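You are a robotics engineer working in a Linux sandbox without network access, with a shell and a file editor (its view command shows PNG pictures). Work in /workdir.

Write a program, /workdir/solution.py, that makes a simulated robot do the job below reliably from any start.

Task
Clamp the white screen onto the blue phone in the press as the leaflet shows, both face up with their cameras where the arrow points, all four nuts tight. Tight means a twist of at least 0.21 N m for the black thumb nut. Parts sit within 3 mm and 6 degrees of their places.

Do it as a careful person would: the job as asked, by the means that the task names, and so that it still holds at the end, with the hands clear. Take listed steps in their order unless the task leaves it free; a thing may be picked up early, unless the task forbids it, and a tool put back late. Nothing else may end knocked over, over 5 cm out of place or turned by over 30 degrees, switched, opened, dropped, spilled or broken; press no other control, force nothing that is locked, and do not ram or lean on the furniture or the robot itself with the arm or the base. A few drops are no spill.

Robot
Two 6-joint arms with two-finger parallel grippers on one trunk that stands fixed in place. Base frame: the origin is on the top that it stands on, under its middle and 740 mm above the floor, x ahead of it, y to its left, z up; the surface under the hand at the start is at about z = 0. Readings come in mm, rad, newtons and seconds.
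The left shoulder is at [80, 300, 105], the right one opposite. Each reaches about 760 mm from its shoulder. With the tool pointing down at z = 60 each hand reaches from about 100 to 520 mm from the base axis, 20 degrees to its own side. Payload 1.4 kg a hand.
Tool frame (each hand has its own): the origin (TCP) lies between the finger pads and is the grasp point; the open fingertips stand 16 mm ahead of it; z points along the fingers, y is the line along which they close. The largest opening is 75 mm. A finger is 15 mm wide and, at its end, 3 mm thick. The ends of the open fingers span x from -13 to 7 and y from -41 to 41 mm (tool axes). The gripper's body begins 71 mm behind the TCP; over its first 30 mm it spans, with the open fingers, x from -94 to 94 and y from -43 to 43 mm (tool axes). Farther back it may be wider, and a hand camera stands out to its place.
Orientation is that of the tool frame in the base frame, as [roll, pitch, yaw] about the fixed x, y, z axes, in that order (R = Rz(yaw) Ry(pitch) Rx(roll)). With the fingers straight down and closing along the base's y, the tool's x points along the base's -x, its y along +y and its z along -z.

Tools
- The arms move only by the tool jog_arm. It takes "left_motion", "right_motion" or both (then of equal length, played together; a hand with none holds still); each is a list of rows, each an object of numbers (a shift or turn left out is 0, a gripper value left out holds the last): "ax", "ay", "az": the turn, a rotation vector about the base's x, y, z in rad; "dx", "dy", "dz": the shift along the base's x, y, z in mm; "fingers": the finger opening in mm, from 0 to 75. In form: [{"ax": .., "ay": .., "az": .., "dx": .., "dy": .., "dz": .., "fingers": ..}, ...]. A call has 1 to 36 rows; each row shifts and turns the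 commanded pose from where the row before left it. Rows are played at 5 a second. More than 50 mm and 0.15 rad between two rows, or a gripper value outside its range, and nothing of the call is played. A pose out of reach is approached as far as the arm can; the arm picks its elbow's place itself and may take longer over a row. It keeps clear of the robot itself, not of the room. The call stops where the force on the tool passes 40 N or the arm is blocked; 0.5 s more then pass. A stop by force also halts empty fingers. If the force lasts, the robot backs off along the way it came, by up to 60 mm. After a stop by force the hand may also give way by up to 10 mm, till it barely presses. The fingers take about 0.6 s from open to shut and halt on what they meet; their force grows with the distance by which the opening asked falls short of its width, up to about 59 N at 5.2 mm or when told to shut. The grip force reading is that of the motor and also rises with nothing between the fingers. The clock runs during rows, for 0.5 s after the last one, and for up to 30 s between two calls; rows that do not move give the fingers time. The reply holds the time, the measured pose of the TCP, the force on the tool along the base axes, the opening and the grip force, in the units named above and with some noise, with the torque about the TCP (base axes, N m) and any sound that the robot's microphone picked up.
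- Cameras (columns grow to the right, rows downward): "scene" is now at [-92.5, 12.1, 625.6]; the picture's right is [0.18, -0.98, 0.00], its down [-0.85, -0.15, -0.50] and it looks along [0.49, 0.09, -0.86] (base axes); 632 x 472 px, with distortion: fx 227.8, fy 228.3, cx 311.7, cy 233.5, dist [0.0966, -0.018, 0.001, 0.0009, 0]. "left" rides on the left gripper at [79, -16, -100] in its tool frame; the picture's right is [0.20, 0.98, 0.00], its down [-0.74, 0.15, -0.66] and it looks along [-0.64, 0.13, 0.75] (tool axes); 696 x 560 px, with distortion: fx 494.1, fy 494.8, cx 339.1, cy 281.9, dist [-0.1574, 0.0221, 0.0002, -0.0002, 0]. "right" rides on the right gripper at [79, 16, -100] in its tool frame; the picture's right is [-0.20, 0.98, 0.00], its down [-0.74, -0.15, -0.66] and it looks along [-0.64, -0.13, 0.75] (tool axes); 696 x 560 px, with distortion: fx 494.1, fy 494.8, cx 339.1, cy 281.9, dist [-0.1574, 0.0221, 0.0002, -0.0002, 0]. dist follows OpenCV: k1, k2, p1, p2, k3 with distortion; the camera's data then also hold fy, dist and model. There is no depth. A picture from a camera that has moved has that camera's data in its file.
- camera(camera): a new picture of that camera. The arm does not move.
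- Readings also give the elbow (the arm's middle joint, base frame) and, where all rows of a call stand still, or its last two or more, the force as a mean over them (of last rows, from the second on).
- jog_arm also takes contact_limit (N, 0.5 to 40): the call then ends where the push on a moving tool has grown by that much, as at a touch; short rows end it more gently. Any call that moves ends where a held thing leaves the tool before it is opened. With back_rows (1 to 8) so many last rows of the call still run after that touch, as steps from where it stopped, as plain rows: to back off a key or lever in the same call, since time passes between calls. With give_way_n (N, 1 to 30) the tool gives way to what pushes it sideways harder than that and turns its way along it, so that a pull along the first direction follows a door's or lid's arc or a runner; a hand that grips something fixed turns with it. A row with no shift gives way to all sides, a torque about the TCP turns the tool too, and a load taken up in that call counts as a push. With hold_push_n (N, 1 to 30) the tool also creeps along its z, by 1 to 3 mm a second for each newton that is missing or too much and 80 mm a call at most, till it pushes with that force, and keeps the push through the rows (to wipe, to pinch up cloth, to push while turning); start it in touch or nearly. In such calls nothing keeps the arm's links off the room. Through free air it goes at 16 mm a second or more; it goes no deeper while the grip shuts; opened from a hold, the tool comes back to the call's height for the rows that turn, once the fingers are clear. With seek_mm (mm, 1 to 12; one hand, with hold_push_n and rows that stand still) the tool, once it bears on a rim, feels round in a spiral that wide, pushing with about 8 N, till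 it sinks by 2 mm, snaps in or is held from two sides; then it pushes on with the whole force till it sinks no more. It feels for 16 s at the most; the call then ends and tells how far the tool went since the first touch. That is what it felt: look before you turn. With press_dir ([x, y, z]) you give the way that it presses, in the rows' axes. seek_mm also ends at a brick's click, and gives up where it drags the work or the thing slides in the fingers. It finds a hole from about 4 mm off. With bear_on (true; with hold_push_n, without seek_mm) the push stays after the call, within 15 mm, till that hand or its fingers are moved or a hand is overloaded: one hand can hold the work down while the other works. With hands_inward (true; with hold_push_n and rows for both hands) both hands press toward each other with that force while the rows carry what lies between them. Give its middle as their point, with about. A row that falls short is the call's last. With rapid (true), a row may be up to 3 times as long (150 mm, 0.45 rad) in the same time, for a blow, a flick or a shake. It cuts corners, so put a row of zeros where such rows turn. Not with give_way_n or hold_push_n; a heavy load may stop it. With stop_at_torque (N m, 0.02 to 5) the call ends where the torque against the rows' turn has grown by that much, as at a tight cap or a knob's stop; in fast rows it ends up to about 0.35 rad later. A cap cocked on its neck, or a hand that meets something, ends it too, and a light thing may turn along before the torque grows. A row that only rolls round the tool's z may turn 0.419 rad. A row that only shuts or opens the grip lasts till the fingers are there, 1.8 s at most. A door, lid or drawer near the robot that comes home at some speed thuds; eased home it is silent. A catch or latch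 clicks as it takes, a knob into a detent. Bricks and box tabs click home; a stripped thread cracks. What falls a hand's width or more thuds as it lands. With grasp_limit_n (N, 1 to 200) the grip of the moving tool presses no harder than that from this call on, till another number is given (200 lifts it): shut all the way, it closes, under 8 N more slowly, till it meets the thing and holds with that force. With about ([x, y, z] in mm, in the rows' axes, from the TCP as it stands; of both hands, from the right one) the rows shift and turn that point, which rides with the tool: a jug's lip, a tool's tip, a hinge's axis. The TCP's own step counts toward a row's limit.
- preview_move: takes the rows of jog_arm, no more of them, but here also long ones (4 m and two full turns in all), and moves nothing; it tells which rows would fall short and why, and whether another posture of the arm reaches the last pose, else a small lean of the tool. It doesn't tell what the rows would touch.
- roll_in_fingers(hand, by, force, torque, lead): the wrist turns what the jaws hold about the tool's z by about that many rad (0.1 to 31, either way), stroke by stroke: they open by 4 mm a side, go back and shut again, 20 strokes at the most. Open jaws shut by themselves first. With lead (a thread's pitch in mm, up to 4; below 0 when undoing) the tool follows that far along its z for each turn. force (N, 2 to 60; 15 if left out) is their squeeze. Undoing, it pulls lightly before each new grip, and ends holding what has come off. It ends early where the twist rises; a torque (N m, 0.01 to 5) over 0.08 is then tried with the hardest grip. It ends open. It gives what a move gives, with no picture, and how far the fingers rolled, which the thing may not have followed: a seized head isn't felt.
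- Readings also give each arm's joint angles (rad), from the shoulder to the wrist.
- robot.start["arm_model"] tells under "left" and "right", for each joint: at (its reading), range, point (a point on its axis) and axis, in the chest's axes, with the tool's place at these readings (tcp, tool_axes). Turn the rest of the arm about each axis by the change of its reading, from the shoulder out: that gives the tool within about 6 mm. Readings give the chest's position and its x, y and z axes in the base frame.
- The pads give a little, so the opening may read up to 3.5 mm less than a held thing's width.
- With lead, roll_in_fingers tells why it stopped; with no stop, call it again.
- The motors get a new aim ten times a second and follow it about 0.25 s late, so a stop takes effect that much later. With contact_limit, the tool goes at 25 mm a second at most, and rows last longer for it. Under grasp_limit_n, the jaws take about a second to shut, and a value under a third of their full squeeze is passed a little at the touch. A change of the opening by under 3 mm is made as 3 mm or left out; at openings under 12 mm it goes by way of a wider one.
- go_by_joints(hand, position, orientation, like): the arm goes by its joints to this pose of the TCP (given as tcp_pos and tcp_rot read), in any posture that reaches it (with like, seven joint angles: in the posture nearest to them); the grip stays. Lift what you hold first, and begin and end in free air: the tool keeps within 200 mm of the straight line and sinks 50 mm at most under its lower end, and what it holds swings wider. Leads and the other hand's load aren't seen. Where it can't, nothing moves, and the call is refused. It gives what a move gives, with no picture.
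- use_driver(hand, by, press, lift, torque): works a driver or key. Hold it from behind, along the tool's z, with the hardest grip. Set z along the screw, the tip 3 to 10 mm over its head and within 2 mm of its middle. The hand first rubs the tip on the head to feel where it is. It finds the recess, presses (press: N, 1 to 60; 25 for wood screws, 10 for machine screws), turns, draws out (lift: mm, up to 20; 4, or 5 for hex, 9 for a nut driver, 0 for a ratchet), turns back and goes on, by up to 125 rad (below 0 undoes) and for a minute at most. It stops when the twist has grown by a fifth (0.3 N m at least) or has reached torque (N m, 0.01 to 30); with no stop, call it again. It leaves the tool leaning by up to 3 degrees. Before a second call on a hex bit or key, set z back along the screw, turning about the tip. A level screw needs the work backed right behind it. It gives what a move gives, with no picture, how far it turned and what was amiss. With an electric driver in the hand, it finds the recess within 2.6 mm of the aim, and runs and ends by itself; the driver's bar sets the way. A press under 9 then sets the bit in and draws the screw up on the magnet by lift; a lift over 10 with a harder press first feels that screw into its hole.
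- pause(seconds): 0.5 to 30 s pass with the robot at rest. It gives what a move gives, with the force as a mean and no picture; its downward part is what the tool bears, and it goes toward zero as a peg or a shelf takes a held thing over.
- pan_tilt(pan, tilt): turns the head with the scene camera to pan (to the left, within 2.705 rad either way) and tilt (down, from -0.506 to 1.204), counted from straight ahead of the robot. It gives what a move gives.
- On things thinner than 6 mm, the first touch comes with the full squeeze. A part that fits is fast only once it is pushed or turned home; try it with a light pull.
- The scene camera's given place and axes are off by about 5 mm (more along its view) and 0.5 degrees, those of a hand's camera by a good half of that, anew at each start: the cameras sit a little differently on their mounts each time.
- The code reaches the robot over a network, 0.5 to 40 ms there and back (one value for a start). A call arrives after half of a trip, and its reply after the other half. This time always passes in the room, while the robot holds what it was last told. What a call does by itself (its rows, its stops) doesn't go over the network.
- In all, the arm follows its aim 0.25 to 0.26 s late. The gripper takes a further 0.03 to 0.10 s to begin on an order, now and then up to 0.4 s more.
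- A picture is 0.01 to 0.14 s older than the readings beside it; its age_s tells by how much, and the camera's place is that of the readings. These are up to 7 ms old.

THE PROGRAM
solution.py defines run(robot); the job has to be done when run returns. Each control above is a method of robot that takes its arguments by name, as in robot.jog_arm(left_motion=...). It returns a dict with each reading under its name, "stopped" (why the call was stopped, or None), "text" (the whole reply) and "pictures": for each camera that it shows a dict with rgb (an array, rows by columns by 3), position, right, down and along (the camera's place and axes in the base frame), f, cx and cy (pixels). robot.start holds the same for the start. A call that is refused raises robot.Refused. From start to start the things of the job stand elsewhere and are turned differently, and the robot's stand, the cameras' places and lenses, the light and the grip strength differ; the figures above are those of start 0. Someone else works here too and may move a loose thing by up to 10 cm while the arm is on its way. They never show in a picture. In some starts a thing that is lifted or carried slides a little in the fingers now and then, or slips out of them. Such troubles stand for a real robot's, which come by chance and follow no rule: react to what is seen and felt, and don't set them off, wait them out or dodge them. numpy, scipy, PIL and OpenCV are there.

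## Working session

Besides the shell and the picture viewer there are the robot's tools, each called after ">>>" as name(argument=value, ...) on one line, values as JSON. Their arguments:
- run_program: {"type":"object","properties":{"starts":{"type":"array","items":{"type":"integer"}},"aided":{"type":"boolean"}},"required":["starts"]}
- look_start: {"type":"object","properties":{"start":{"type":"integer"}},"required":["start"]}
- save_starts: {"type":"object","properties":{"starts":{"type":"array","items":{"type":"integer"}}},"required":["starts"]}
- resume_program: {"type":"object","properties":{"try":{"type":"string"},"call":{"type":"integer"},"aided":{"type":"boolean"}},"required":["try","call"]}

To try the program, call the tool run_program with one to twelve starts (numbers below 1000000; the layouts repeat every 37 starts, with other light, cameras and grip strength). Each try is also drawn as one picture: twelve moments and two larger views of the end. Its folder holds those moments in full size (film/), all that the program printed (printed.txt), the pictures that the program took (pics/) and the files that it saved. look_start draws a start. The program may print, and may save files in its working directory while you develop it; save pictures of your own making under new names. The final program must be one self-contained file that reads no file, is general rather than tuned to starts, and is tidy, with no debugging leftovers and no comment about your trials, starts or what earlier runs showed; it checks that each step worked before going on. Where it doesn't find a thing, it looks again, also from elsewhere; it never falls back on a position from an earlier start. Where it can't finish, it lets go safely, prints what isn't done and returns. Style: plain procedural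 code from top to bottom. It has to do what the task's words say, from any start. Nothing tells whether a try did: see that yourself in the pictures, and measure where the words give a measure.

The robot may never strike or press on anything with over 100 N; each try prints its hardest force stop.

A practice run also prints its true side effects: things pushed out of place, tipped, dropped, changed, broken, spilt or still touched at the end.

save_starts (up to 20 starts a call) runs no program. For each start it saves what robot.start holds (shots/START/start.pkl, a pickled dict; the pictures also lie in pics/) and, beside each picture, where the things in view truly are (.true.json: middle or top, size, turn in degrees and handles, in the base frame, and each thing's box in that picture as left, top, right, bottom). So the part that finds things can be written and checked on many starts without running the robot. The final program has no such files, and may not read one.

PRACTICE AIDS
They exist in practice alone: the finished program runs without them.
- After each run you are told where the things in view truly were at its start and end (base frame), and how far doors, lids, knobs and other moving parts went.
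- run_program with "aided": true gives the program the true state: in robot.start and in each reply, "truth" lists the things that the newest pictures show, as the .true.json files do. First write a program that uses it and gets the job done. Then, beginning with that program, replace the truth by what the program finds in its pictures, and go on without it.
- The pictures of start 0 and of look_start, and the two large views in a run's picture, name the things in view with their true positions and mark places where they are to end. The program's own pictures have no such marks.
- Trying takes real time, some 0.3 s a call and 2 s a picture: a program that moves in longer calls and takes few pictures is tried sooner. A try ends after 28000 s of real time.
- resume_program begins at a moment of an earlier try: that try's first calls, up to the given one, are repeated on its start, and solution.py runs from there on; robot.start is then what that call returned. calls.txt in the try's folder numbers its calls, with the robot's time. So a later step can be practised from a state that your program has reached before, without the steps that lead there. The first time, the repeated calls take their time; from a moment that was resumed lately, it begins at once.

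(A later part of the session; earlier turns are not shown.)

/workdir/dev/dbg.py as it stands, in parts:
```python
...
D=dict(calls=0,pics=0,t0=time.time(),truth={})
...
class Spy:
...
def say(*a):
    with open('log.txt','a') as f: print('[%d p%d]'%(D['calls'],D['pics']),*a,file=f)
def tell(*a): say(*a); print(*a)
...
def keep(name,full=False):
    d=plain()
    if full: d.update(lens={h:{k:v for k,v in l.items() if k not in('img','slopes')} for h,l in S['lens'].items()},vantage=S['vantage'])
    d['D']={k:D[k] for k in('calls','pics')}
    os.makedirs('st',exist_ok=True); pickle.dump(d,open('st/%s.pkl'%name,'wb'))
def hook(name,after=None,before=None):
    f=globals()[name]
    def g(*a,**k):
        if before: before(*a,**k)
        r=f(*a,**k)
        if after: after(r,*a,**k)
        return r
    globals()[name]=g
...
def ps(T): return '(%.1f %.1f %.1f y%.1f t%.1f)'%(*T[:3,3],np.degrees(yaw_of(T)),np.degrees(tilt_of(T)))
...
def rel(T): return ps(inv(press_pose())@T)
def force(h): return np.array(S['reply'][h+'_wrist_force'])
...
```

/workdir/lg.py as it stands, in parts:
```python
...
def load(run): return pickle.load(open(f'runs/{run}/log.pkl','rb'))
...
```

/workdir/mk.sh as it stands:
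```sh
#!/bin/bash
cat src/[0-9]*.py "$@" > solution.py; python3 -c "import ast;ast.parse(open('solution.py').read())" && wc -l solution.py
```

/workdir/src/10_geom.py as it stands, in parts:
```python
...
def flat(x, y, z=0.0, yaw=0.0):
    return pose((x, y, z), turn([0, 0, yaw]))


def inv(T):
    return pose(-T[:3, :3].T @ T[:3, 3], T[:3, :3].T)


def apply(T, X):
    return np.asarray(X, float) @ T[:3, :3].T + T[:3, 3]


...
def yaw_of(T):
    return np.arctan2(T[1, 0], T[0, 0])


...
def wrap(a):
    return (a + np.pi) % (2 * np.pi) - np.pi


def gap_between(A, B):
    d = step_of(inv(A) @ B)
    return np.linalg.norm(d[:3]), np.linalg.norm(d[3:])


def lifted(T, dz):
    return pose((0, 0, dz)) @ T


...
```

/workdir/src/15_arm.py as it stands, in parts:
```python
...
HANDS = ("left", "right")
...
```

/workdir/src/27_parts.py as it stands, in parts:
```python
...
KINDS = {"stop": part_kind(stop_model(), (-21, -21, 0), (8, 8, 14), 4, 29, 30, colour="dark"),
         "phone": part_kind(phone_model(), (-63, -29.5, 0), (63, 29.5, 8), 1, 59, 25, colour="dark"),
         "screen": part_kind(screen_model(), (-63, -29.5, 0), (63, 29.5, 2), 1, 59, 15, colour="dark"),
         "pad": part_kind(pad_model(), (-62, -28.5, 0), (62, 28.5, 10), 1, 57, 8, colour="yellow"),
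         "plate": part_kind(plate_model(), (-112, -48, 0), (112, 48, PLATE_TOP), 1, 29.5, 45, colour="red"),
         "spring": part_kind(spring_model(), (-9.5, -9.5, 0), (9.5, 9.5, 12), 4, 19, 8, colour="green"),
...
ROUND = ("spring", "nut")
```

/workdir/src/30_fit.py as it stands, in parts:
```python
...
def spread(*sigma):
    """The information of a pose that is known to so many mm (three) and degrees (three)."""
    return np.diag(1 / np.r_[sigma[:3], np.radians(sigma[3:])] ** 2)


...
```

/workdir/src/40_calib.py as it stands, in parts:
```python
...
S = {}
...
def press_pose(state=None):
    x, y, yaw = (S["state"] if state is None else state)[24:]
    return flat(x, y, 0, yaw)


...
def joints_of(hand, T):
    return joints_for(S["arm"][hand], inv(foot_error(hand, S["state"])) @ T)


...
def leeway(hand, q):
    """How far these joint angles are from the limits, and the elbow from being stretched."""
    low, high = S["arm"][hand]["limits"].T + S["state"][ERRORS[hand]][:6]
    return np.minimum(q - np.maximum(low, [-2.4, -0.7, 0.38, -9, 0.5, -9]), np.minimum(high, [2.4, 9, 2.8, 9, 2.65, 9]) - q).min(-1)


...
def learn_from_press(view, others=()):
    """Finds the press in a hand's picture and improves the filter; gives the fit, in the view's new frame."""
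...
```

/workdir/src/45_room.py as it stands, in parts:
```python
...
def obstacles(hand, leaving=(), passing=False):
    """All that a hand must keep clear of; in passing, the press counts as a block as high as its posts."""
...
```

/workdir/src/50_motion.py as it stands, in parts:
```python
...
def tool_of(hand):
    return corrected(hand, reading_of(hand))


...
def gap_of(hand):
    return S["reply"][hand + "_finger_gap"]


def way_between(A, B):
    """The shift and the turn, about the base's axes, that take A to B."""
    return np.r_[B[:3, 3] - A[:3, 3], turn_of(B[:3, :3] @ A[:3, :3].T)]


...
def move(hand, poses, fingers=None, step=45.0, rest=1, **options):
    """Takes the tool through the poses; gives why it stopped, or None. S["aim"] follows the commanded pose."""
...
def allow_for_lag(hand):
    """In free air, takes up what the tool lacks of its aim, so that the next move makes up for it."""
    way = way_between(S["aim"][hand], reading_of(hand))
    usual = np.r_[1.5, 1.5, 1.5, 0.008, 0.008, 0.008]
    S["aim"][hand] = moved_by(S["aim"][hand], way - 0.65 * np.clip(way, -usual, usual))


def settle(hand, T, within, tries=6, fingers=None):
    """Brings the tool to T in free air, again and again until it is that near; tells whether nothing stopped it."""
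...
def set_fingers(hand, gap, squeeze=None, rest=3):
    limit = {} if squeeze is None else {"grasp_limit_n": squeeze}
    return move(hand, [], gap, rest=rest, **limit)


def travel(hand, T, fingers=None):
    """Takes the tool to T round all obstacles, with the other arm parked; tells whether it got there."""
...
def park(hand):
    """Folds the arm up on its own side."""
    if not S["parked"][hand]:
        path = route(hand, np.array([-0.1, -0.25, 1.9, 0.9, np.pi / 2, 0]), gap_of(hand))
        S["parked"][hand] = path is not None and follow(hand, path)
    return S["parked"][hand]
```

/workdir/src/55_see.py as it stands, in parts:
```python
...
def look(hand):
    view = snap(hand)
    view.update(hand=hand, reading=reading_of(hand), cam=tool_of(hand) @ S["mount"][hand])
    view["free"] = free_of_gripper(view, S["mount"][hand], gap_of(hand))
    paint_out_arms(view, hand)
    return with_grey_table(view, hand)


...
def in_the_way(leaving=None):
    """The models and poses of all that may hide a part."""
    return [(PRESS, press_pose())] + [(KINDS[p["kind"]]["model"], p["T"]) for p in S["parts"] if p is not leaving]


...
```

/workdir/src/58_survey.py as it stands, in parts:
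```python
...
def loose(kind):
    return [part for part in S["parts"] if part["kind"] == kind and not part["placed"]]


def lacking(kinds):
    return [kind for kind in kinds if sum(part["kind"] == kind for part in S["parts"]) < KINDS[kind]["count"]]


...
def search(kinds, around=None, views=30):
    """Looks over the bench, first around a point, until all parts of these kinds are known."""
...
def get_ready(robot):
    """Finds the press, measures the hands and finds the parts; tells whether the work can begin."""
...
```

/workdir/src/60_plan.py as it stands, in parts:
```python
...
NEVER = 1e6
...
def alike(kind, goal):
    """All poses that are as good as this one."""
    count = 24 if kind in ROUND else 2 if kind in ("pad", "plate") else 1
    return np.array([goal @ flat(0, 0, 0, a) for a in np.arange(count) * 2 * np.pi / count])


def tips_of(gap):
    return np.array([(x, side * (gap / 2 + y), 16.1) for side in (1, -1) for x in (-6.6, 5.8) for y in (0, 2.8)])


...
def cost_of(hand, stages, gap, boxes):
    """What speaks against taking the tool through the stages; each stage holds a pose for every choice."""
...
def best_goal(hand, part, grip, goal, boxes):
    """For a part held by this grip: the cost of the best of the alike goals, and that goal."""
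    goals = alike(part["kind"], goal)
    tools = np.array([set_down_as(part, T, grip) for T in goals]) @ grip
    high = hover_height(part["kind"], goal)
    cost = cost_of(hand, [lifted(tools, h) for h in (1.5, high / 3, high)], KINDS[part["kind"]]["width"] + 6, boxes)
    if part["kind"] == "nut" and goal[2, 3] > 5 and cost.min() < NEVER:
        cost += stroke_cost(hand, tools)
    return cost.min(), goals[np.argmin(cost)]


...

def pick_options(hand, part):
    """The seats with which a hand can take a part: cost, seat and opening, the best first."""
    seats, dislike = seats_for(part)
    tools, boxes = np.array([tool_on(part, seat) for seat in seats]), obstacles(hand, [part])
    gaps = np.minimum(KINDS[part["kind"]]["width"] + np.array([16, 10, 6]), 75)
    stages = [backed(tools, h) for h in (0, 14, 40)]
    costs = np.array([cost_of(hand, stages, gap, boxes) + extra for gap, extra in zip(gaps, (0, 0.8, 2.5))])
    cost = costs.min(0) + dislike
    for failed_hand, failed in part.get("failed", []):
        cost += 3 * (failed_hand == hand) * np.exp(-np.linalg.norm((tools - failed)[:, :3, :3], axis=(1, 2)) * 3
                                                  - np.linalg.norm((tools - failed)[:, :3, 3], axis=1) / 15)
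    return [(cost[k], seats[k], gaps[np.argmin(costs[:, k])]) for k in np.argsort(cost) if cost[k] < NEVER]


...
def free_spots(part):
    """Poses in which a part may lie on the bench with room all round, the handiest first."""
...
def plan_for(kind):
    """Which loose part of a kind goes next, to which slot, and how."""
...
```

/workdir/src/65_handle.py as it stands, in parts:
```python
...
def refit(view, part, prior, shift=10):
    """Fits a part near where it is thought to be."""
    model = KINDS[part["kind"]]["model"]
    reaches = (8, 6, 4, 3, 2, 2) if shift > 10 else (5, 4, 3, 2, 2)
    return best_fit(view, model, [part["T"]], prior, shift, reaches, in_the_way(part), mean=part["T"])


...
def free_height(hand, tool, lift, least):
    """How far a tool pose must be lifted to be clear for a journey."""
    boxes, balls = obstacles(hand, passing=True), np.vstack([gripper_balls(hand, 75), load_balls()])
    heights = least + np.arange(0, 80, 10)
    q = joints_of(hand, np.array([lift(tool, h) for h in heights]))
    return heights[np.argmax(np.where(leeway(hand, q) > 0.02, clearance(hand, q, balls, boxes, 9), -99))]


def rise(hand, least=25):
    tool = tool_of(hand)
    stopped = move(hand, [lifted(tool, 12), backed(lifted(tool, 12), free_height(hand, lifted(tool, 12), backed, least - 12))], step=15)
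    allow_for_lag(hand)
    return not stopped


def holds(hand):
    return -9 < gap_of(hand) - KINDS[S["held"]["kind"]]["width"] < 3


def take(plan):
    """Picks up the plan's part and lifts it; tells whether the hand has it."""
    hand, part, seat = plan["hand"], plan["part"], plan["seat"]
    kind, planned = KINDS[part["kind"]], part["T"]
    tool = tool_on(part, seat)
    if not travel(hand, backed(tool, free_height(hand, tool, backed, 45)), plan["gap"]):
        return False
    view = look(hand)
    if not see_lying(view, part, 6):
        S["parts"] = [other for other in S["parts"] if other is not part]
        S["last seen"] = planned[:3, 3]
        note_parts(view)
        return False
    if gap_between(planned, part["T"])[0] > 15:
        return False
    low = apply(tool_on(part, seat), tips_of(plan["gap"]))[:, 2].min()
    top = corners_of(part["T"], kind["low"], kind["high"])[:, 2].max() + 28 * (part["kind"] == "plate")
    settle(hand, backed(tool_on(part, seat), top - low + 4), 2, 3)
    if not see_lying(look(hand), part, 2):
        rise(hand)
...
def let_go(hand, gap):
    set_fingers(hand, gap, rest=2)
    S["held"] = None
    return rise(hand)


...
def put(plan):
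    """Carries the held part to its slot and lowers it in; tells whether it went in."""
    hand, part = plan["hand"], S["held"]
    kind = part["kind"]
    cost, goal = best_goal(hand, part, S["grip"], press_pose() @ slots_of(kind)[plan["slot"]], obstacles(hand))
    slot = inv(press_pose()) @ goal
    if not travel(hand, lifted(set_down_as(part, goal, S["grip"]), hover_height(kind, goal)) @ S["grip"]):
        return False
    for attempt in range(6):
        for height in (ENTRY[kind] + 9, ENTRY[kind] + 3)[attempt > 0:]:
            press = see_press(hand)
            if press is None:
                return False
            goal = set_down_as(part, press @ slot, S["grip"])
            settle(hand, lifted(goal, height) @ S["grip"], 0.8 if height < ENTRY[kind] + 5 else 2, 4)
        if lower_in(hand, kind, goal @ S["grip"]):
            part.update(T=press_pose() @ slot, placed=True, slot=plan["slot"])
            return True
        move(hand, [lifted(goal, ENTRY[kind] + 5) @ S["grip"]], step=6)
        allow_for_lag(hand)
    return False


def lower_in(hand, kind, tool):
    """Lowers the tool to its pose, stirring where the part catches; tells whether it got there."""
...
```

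```bash
cd /workdir && python3 - <<'E'
p='/workdir/src/60_plan.py'; s=open(p).read()
a=s.index('    if part["kind"] == "nut" and goal'); b=s.index('def pick_options')
s=s[:a]+'''    if part["kind"] == "nut" and goal[2, 3] > 5:
        last, steps = widest_stroke(hand, tools, boxes)
        return cost[last] + 0.3 * max(12 - steps, 0) if steps > 4 else NEVER, goals[last]
    return cost.min(), goals[np.argmin(cost)]


def widest_stroke(hand, tools, boxes):
    """Of tool poses all round a nut on a post: where the widest free stroke begins, and its number of steps."""
    good = cost_of(hand, [lifted(tools, h) for h in (-17, 14)], 40, boxes) < NEVER
    good &= leeway(hand, joints_of(hand, tools)) > 0.13
    count, first = max((np.argmin(np.roll(good, -k)), k) for k in range(len(good)))
    return (first + count - 1) % len(good), count - 1


'''+s[b:]
open(p,'w').write(s)

p='/workdir/src/65_handle.py'; s=open(p).read()
s=s.replace('''        if lower_in(hand, kind, goal @ S["grip"]):
            part.update(T=press_pose() @ slot, placed=True, slot=plan["slot"])
            return True
''','''        tool = goal @ S["grip"]
        if kind == "screen":
            tool = lifted(tool, max(0, 22 - apply(tool, tips_of(59))[:, 2].min()))
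        if lower_in(hand, kind, tool):
            part.update(T=press_pose() @ slot, placed=True, slot=plan["slot"])
            return True
''')
s+='''

def lay_down(hand, spot):
    """Lays the held part on a free spot of the bench."""
    part = S["held"]
    cost, goal = best_goal(hand, part, S["grip"], spot, obstacles(hand))
    tool = goal @ S["grip"]
    if cost >= NEVER or not travel(hand, lifted(tool, free_height(hand, tool, lifted, 35))):
        return False
    move(hand, [lifted(tool, 10)], step=15)
    move(hand, [lifted(tool, -8)], step=4, contact_limit=7)
    part["T"] = tool_of(hand) @ inv(S["grip"])
    part["T"] = flat(*part["T"][:2, 3], min(part["T"][2, 3], 0), yaw_of(part["T"]))
    let_go(hand, min(KINDS[part["kind"]]["width"] + 12, 75))
    return True


def sits_well(hand, part):
    """Looks whether a part is in its slot."""
    view = look(hand)
    press = learn_from_press(view, in_the_way()[1:])
    found = refit(view, part, spread(3, 3, 3, 3, 3, 0.1 if part["kind"] in ROUND else 3))
    if found["match"] < 0.5:
        return False
    seen = press_pose() @ inv(press["T"]) @ found["T"] if press else found["T"]
    shift, angle = gap_between(part["T"], seen)
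    return shift < 2.6 and angle < np.radians(5)
'''
open(p,'w').write(s)
E
cat > src/70_screw.py <<'E'

# ---------------------------------------------------------------- screwing the nuts down

PITCH = 1.25
STEP = np.pi / 12


def round_nut(nut, grip, begin, end):
    """The tool's poses on a nut that turns from one angle to another and follows its thread."""
    count = int(np.ceil(abs(end - begin) / 0.14))
    return [nut @ flat(0, 0, 0, a) @ grip for a in np.linspace(begin, end, count + 1)[1:]]


def screw(hand, part):
    nut, grip = tool_of(hand) @ inv(S["grip"]), S["grip"]
    nut = flat(*nut[:3, 3], yaw_of(nut))
    tools = alike("nut", nut) @ grip
    last, steps = widest_stroke(hand, tools, obstacles(hand))
    top = wrap(last * STEP)
    bottom = top - steps * STEP
    say("screw", ps(nut), top, steps)
    begin = 0.0
    for stroke in range(40):
        drop = PITCH * (begin - bottom) / (2 * np.pi)
        poses = round_nut(nut, grip, begin, bottom)
        poses = [lifted(T, -drop * (k + 1) / len(poses) - 2 * (stroke == 0)) for k, T in enumerate(poses)]
        r = move(hand, poses, rest=2, stop_at_torque=0.6)
        say("stroke", stroke, r, "miss", way_between(poses[-1], tool_of(hand)) * [1, 1, 1, 57.3, 57.3, 57.3], "F", force(hand), "T %s" % S["reply"][hand + "_wrist_torque"], gap_of(hand))
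        nut = lifted(nut, -drop)
        now = top - (top - yaw_of(inv(nut) @ tool_of(hand) @ inv(grip))) % (2 * np.pi)
        set_fingers(hand, 42, rest=1)
        move(hand, round_nut(nut, grip, now, top))
        allow_for_lag(hand)
        if stroke % 3 == 0 or r:
            view = look(hand)
            part["T"] = nut
            found = refit(view, part, spread(1, 1, 3, 1, 1, 0.1))
            say("nut", rel(found["T"]))
            if found["match"] > 0.6:
                nut = flat(*found["T"][:3, 3], yaw_of(nut))
        if r and part.setdefault("n", []).append(1) is None and len(part["n"]) > 1:
            break
        settle(hand, nut @ flat(0, 0, 0, top) @ grip, 1.5, 2)
        set_fingers(hand, 0, 20, rest=1)
        begin = top
    part["T"] = nut
    return True
E
cat > src/80_main.py <<'E'

# ---------------------------------------------------------------- the job


def count_placed(kind):
    return sum(part["kind"] == kind and part["placed"] for part in S["parts"])


def forget(part, near):
    S["parts"] = [other for other in S["parts"] if other is not part]
    S["last seen"] = near


def get_rid_of_load(hand):
    """Lays down what the hand still holds, or notes that it has lost it."""
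    part = S["held"]
    if not holds(hand):
        forget(part, tool_of(hand)[:3, 3] * (1, 1, 0))
        return let_go(hand, 75)
    rise(hand)
    return any(lay_down(hand, spot) for spot in free_spots(part)[:300])


def fit_one(kind):
    """Makes one attempt to bring a part of this kind to its place."""
    if lacking([kind]):
        search([kind], S.get("last seen"), 20)
    plan = plan_for(kind) if loose(kind) else None
    if plan is None or not take(plan):
        return
    hand, part = plan["hand"], plan["part"]
    if not (lay_down(hand, plan["goal"]) if plan["slot"] is None else put(plan)):
        get_rid_of_load(hand)
    elif part["placed"]:
        if kind == "nut":
            screw(hand, part)
        let_go(hand, KINDS[kind]["width"] + 7)
        sits_well(hand, part)


def do_kind(kind):
    for _ in range(6 + 3 * KINDS[kind]["count"]):
        if count_placed(kind) < KINDS[kind]["count"]:
            fit_one(kind)
    return count_placed(kind) == KINDS[kind]["count"]
E
sed -i 's/        S\["parts"\] = \[other for other in S\["parts"\] if other is not part\]\n        S\["last seen"\] = planned\[:3, 3\]//' src/65_handle.py
python3 - <<'E'
p='/workdir/src/65_handle.py'; s=open(p).read()
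s=s.replace('''        S["parts"] = [other for other in S["parts"] if other is not part]
        S["last seen"] = planned[:3, 3]
''','''        forget(part, planned[:3, 3])
''')
open(p,'w').write(s)
p='/workdir/dev/dbg.py'; s=open(p).read()
s+='''
hook('sits_well',lambda r,h,p: say('SITS',r,p['kind']))
hook('lay_down',lambda r,*a: r and say('LAID'))
hook('get_rid_of_load',lambda r,*a: tell('RID',r))
def restore(robot,run,name):
    import glob
    d=pickle.load(open(glob.glob('/workdir/runs/%s*/st/%s.pkl'%(run,name))[0],'rb')); D.update(d.pop('D')); S.clear(); S.update(d); S['robot']=Spy(robot)
'''
open(p,'w').write(s)
E
cat > dev/e5.py <<'E'
def run(robot):
    ok=get_ready(Spy(robot)); keep('ready',True)
    tell('READY',ok,'lacking',lacking(KINDS),len(S['parts']))
    for kind in KINDS:
        ok=do_kind(kind); keep(kind,True); tell(kind,ok,D['calls'])
        if not ok: return
    for h in HANDS: park(h)
    tell('real %.0f'%(time.time()-D['t0']))
E
./mk.sh dev/dbg.py dev/e5.py
```

```text
1838 solution.py
```

>>> run_program(starts=[1,6])

```text
start 1: the program ran to its end; ended at 2699 s after 1156 calls; force stops 2, the hardest at 40 N; side effects: pr nut0 on the floor; picture: runs/013_start1/film.png
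truly, at the start (base frame, mm): corner stop middle [93.0, 3.0, 7.0], turned -15.0 degrees; corner stop middle [239.0, -117.0, 7.0], turned -85.0 degrees; corner stop middle [437.0, -138.0, 7.0], turned -38.0 degrees; corner stop middle [226.0, -51.0, 7.0], turned 140.0 degrees; blue phone body middle [384.0, 151.0, 9.0], turned -95.0 degrees; white screen middle [433.0, -20.0, 12.0], turned -84.0 degrees; yellow foam pad middle [219.0, 289.0, 5.0], turned -74.0 degrees; red press plate middle [433.0, -344.0, 17.0], turned 89.0 degrees; rubber spring middle [237.0, 13.0, 6.0], turned -166.0 degrees; rubber spring middle [261.0, -293.0, 6.0], turned 116.0 degrees; rubber spring middle [249.0, -372.0, 6.0], turned 37.0 degrees; rubber spring middle [224.0, -199.0, 6.0], turned 67.0 degrees; black thumb nut middle [83.0, -104.0, 7.0], turned 26.0 degrees; black thumb nut middle [328.0, -312.0, 7.0], turned 35.0 degrees; black thumb nut middle [326.0, -445.0, 7.0], turned -35.0 degrees; leaflet middle [608.0, -45.0, 133.0], turned -87.0 degrees
truly, at the end (base frame, mm): corner stop middle [356.0, -13.0, 23.0], turned 0.0 degrees; corner stop middle [294.0, -141.0, 22.0], turned -177.0 degrees; corner stop middle [356.0, -141.0, 22.0], turned -93.0 degrees; corner stop middle [294.0, -13.0, 22.0], turned 90.0 degrees; blue phone body middle [324.0, -77.0, 19.0], turned -90.0 degrees; white screen middle [326.0, -77.0, 24.0], turned -90.0 degrees; yellow foam pad middle [327.0, -76.0, 29.0], turned -90.0 degrees; red press plate middle [324.0, -79.0, 58.0], turned 90.0 degrees; rubber spring middle [337.0, -180.0, 42.0], turned -126.0 degrees; rubber spring middle [290.0, 20.0, 62.0], turned 21.0 degrees; rubber spring middle [360.0, -176.0, 43.0], turned 48.0 degrees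; black thumb nut middle [-170.0, -331.0, -733.0], turned 157.0 degrees; black thumb nut middle [360.0, 20.0, 65.0], turned 37.0 degrees; black thumb nut middle [332.0, -316.0, 7.0], turned 34.0 degrees; black thumb nut middle [290.0, -176.0, 56.0], turned -24.0 degrees; leaflet middle [608.0, -45.0, 133.0], turned -87.0 degrees
READY True lacking [] 16
stop True 151
phone True 176
screen True 201
pad True 225
plate True 260
RID True
spring True 375
nut True 1155
real 1667

start 6: the program ran to its end; ended at 520 s after 382 calls; force stops 0; side effects: none; picture: runs/013_start6/film.png
truly, at the start (base frame, mm): corner stop middle [452.0, 32.0, 7.0], turned -167.0 degrees; corner stop middle [250.0, 381.0, 7.0], turned 86.0 degrees; corner stop middle [166.0, 123.0, 7.0], turned -24.0 degrees; corner stop middle [151.0, -13.0, 7.0], turned -6.0 degrees; blue phone body middle [357.0, 289.0, 4.0], turned -115.0 degrees; white screen middle [450.0, 133.0, 12.0], turned -90.0 degrees; yellow foam pad middle [515.0, 452.0, 5.0], turned 166.0 degrees; red press plate middle [483.0, -242.0, 17.0], turned -5.0 degrees; rubber spring middle [118.0, -117.0, 6.0], turned 113.0 degrees; rubber spring middle [247.0, -34.0, 6.0], turned -48.0 degrees; rubber spring middle [443.0, -50.0, 6.0], turned -131.0 degrees; rubber spring middle [246.0, -282.0, 6.0], turned 120.0 degrees; black thumb nut middle [341.0, -137.0, 7.0], turned -129.0 degrees; black thumb nut middle [234.0, 183.0, 7.0], turned -87.0 degrees; black thumb nut middle [267.0, -213.0, 7.0], turned -176.0 degrees; black thumb nut middle [214.0, -341.0, 7.0], turned -136.0 degrees
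truly, at the end (base frame, mm): corner stop middle [295.0, 8.0, 22.0], turned 179.0 degrees; corner stop middle [356.0, 8.0, 22.0], turned -90.0 degrees; corner stop middle [356.0, 136.0, 22.0], turned 2.0 degrees; corner stop middle [294.0, 137.0, 22.0], turned 90.0 degrees; white screen middle [325.0, 72.0, 24.0], turned -90.0 degrees; yellow foam pad middle [325.0, 75.0, 32.0], turned 91.0 degrees; red press plate middle [325.0, 72.0, 53.0], turned -90.0 degrees; rubber spring middle [136.0, -97.0, 6.0], turned 158.0 degrees; rubber spring middle [247.0, -34.0, 6.0], turned -48.0 degrees; rubber spring middle [443.0, -50.0, 6.0], turned -131.0 degrees; rubber spring middle [245.0, -281.0, 6.0], turned 118.0 degrees; black thumb nut middle [341.0, -137.0, 7.0], turned -129.0 degrees; black thumb nut middle [234.0, 183.0, 7.0], turned -87.0 degrees; black thumb nut middle [267.0, -213.0, 7.0], turned -176.0 degrees; black thumb nut middle [214.0, -341.0, 7.0], turned -136.0 degrees; leaflet middle [604.0, 99.0, 133.0], turned -92.0 degrees
READY True lacking [] 16
stop True 138
phone True 157
screen True 179
pad True 199
plate True 254
spring False 382
```

```bash
cd /workdir && grep -v spot runs/013_start1/log.txt | awk '/PLAN plate/{f=1} f' | cut -c1-140 | grep -v "press \|settle" | head -110
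```

```text
[225 p68] PLAN plate right slot None cost 2.4 seat [0.0, 0.0, 5.24, 0.26, 0.0] gap 45 at (453.9 -336.7 -0.9 y90.0 t0.3)
[228 p69]  refit plate 0.94 1546 d [-0.3 -2.2  1.1 -0.4 -0.4 -0.1]
[230 p70]  refit plate 0.94 1578 d [ 1.6 -0.2 -0.2  0.   0.1  0.2]
[232 p70]   mv 1 miss [ 0.9  0.4 -0.1  0.   0.2  0.1] F [-3.6  0.9 -0.5]
[235 p71]  refit plate 0.91 1423 d [ 0.1  0.   0.4  0.  -0.   0.1]
[235 p71] TAKE True gap 28.8 grip 44.9
[238 p71]   STOP jog_arm stopped in row 6 (right hand): the force on the tool changed by as much as was asked; the commanded pose now lies o
[238 p71]   mv 1 miss [ 0.6 -2.6  6.7 -0.3 -0.2  0.4] F [ 1.  -0.8 -1. ]
[240 p71] LAID
[240 p71] PLAN plate right slot 0 cost 0.8 seat [0.0, 0.0, 5.24, 0.26, 0.0] gap 45 at (176.6 2.1 -1.3 y102.8 t0.0)
[242 p72]  refit plate 0.97 1598 d [-0.1 -0.   0.1  0.  -0.   0.1]
[244 p73]  refit plate 0.96 1592 d [-0.5 -1.1 -0.4  0.1  0.1 -0.2]
[246 p73]   mv 1 miss [ 0.6  0.9  0.6 -0.3 -0.1 -0.4] F [-1.  -0.5  1.5]
[249 p74]  refit plate 0.92 1447 d [-0.2 -0.2  0.8 -0.   0.1 -0.1]
[249 p74] TAKE True gap 28.8 grip 43.5
[251 p75]  refit plate 0.81 1279 d [-0.1 -0.  -0.1  0.  -0.   0. ]
[254 p76]  refit plate 0.84 1318 d [-0.   0.1  0.   0.   0.  -0. ]
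[256 p76]   mv 1 miss [-0.5  0.2  1.2  0.   0.2  0.1] F [-0.8 -0.7 -1.2]
[257 p76]   mv 1 miss [0.3 0.1 1.2 0.  0.2 0.1] F [0.6 1.7 1.9]
[257 p76] PUT True
[260 p77]  refit plate 0.88 1281 d [-0.2  0.5 -0.6  0.1 -0.   0.2]
[260 p77] SITS True plate
[260 p77] plate True 260
[260 p77] PLAN spring right slot 1 cost 1.4 seat [0.0, 0.0, 1.57, 0.13, 0.0] gap 35 at (279.8 -288.8 -1.2 y-0.0 t0.1)
[262 p78]  refit spring 0.94 273 d [-0.2 -1.7  1.2  0.1  0.   0. ]
[264 p79]  refit spring 0.93 301 d [ 0.5 -0.1 -0.2  0.1  0.  -0. ]
[266 p79]   mv 1 miss [ 0.9  0.6  0.4 -0.  -0.   0.3] F [ 1.2 -0.5  1.3]
[269 p80]  refit spring 0.72 156 d [ 0.7  1.  -0.  -0.6  0.1  0. ]
[269 p80] TAKE True gap 16.0 grip 5.5
[271 p81]  refit spring 0.77 166 d [ 0.2  0.3 -0.4 -0.   0.  -0. ]
[273 p82]  refit spring 0.77 165 d [ 0.1  0.1 -0.1 -0.   0.  -0. ]
[277 p82]   mv 1 miss [-0.3  0.1 -0.2 -0.3  0.2  0. ] F [-0.1 -1.2  1. ]
[278 p82]   mv 1 miss [ 0.5  0.5  0.2 -0.3  0.1 -0. ] F [-0.9  0.4  0.6]
[278 p82] PUT True
[281 p83]  refit spring 0.76 203 d [-0.3 -0.4  0.9  0.4 -0.2 -0. ]
[281 p83] SITS True spring
[281 p83] PLAN spring right slot 0 cost 1.7 seat [0.0, 0.0, 4.97, 0.13, 0.0] gap 35 at (272.4 -367.7 -0.7 y-0.1 t0.1)
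[283 p84]  refit spring 0.98 277 d [-1.7 -2.3  0.8 -0.1  0.   0. ]
[285 p85]  refit spring 0.97 314 d [ 0.1 -0.4 -0.  -0.1  0.  -0. ]
[287 p85]   mv 1 miss [ 0.   1.   0.7  0.1  0.3 -0.3] F [-0.1 -0.2  1.4]
[290 p86]  refit spring 0.69 144 d [-0.1 -0.6 -0.1  0.4  0.1  0. ]
[290 p86] TAKE True gap 15.6 grip 7.4
[292 p87]  refit spring 0.54 112 d [ 0.  -0.3 -0.5  0.5  0.1  0. ]
[292 p87] PUT False
[296 p87]   STOP jog_arm stopped in row 6 (right hand): the force on the tool changed by as much as was asked; the commanded pose now lies o
[296 p87]   mv 1 miss [ 3.2 -0.1  7.8  0.1  0.  -0.3] F [-1.7 -0.2  0.3]
[298 p87] LAID
[298 p87] RID True
[298 p87] PLAN spring right slot 0 cost 1.7 seat [0.0, 0.0, 1.83, 0.13, 0.0] gap 35 at (241.3 -195.8 -1.4 y-0.0 t0.1)
[300 p88]  refit spring 0.93 266 d [ 0.1 -1.7  0.7  0.1  0.  -0. ]
[302 p89]  refit spring 0.93 300 d [-0.4  0.2  0.1  0.   0.1 -0. ]
[304 p89]   mv 1 miss [0.6 0.1 0.2 0.  0.1 0.1] F [ 0.5 -0.3  1.2]
[307 p90]  refit spring 0.69 155 d [ 0.5  0.4 -0.7 -0.3  0.  -0. ]
[307 p90] TAKE True gap 16.8 grip 5.9
[309 p91]  refit spring 0.55 125 d [ 0.   0.4 -0.6 -0.4 -0.1 -0. ]
[311 p92]  refit spring 0.58 130 d [-0.   0.3 -0.3  0.1  0.  -0. ]
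[313 p92]   mv 1 miss [-0.   0.3  1.8  0.2 -0.1  0.1] F [ 0.7 -0.8  1.1]
[314 p92]   mv 1 miss [ 1.   0.3  2.8  0.1 -0.3  0. ] F [-0.6 -0.1  1.9]
[314 p92] PUT True
[317 p93]  refit spring 0.80 193 d [ 0.7 -0.   1.2  0.3  0.1  0. ]
[317 p93] SITS True spring
[317 p93] PLAN spring right slot 2 cost 1.7 seat [0.0, 0.0, 5.24, 0.26, 0.0] gap 35 at (459.7 -170.5 -0.2 y85.5 t0.0)
[319 p94]  refit spring 0.96 271 d [ 0.3  0.5  0.4 -0.1 -0.1  0. ]
[321 p95]  refit spring 0.95 303 d [-0.3  0.2 -0.1 -0.  -0.1  0. ]
[323 p95]   mv 1 miss [-0.2 -0.2 -1.9 -0.3  0.   0. ] F [-5.7 -1.  -0.3]
[324 p95]   mv 1 miss [ 0.3 -0.3 -1.9  0.1 -0.1 -0.1] F [-3.7 -1.   0.5]
[327 p96]  refit spring 0.54 114 d [ 0.5 -0.9 -0.6  0.6  0.3  0. ]
[329 p96] TAKE False gap 35.6 grip 0.0
[329 p96] PLAN spring right slot 2 cost 1.7 seat [0.0, 0.0, 5.24, 0.26, 0.0] gap 35 at (457.4 -172.1 31.4 y85.2 t0.1)
[331 p97]  refit spring 0.15 45 d [-3.3 10.1 -1.9 -0.  -0.   0. ]
[331 p97] TAKE False gap 35.6 grip 0.1
[331 p97] PLAN spring right slot 2 cost 1.7 seat [0.0, 0.0, 5.76, 0.26, 0.0] gap 35 at (457.5 -171.1 0.7 y-0.0 t0.2)
[333 p98]  refit spring 0.98 278 d [-0.2  0.2 -0.6 -0.1 -0.1 -0. ]
[335 p99]  refit spring 0.97 306 d [ 0.6 -1.7  0.  -0.1 -0.  -0. ]
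[337 p99]   mv 1 miss [-1.2 -0.4  0.2  0.1 -0.  -0.2] F [-1.9 -0.4  1.6]
[340 p100]  refit spring 0.69 144 d [ 0.4 -0.7  0.1  0.1  0.   0. ]
[340 p100] TAKE True gap 16.0 grip 7.3
[342 p101]  refit spring 0.69 145 d [ 0.2 -0.3 -0.4  0.2  0.2 -0. ]
[344 p102]  refit spring 0.67 140 d [ 0.  -0.1 -0.1  0.1  0.  -0. ]
[349 p102]   mv 1 miss [ 0.4  0.   2.6  0.3 -0.2  0.2] F [-0.5  0.3  2.2]
[350 p102]   mv 1 miss [ 0.1  0.7  1.6  0.  -0.1  0.2] F [-1.9 -2.2  0. ]
[350 p102] PUT True
[353 p103]  refit spring 0.82 202 d [-0.5  0.6  0.4 -0.1 -0.6  0. ]
[353 p103] SITS True spring
[353 p103] PLAN spring right slot 3 cost 2.2 seat [0.0, 0.0, 0.26, 0.39, 0.0] gap 35 at (249.2 15.7 -1.4 y-0.1 t0.1)
[355 p104]  refit spring 0.97 273 d [ 0.1  0.1  0.7  0.  -0.1 -0. ]
[357 p105]  refit spring 0.94 294 d [ 1.3 -0.9 -0.6  0.  -0.1 -0. ]
[359 p105]   mv 1 miss [ 0.9  0.4  1.2 -0.1 -0.2 -0.2] F [ 0.  -0.1  1.2]
[360 p105]   mv 1 miss [ 0.9  0.3  1.1 -0.1 -0.2 -0.2] F [-1.5  0.2  1.3]
[363 p106]  refit spring 0.63 136 d [ 0.7  0.3  0.  -0.1  0.5 -0. ]
[363 p106] TAKE True gap 16.4 grip 8.3
[365 p107]  refit spring 0.65 141 d [ 0.4  0.2 -0.2  0.  -0.1  0. ]
[367 p108]  refit spring 0.68 146 d [ 0.3  0.1 -0.2 -0.   0.2  0. ]
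[369 p108]   mv 1 miss [-0.6 -0.6  4.7  0.4 -0.1  0. ] F [0.3 0.9 9.1]
[370 p108]   mv 9 miss [ 0.3 -0.4  4.7  0.4 -0.2  0.2] F [-4.  -2.9  5.3]
[371 p108]   mv 9 miss [ 1.4  0.1  1.6  0.3 -0.2  0.4] F [-4.7 -2.8 -1.7]
[372 p108]   mv 1 miss [ 0.9  0.9  0.4  0.3 -0.2  0.4] F [2.5 2.5 2.5]
[372 p108] PUT True
[375 p109]  refit spring 0.79 201 d [-0.4  1.   0.6  0.1  0.   0. ]
[375 p109] SITS True spring
[375 p109] spring True 375
[375 p109] PLAN nut right slot 1 cost 0.7 seat [0.0, 0.0, 0.79, 0.0, 0.0] gap 46 at (348.7 -306.2 -2.5 y-0.0 t0.3)
[377 p110]  refit nut 0.97 346 d [-0.4 -2.2  1.5 -0.   0.  -0. ]
[380 p111]  refit nut 0.87 347 d [ 0.6 -0.1 -0.  -0.1  0.1 -0. ]
[382 p111]   mv 1 miss [ 0.5 -0.3  0.1 -0.  -0.2  0.1] F [-0.1 -0.1  0.8]
[385 p112]  refit nut 0.53 167 d [ 1.7 -0.7  0.7 -0.7  0.6  0. ]
[387 p112] TAKE False gap 45.6 grip 0.0
[387 p112] PLAN nut right slot 1 cost 0.7 seat [0.0, 0.0, 0.79, 0.0, 0.0] gap 46 at (351.9 -438.7 -1.8 y-0.1 t0.3)
[389 p113]  refit nut 0.96 336 d [-2.  -1.8  0.8 -0.   0.  -0. ]
[392 p114]  refit nut 0.83 332 d [-0.  -0.7 -0.1 -0.   0.1  0. ]
```

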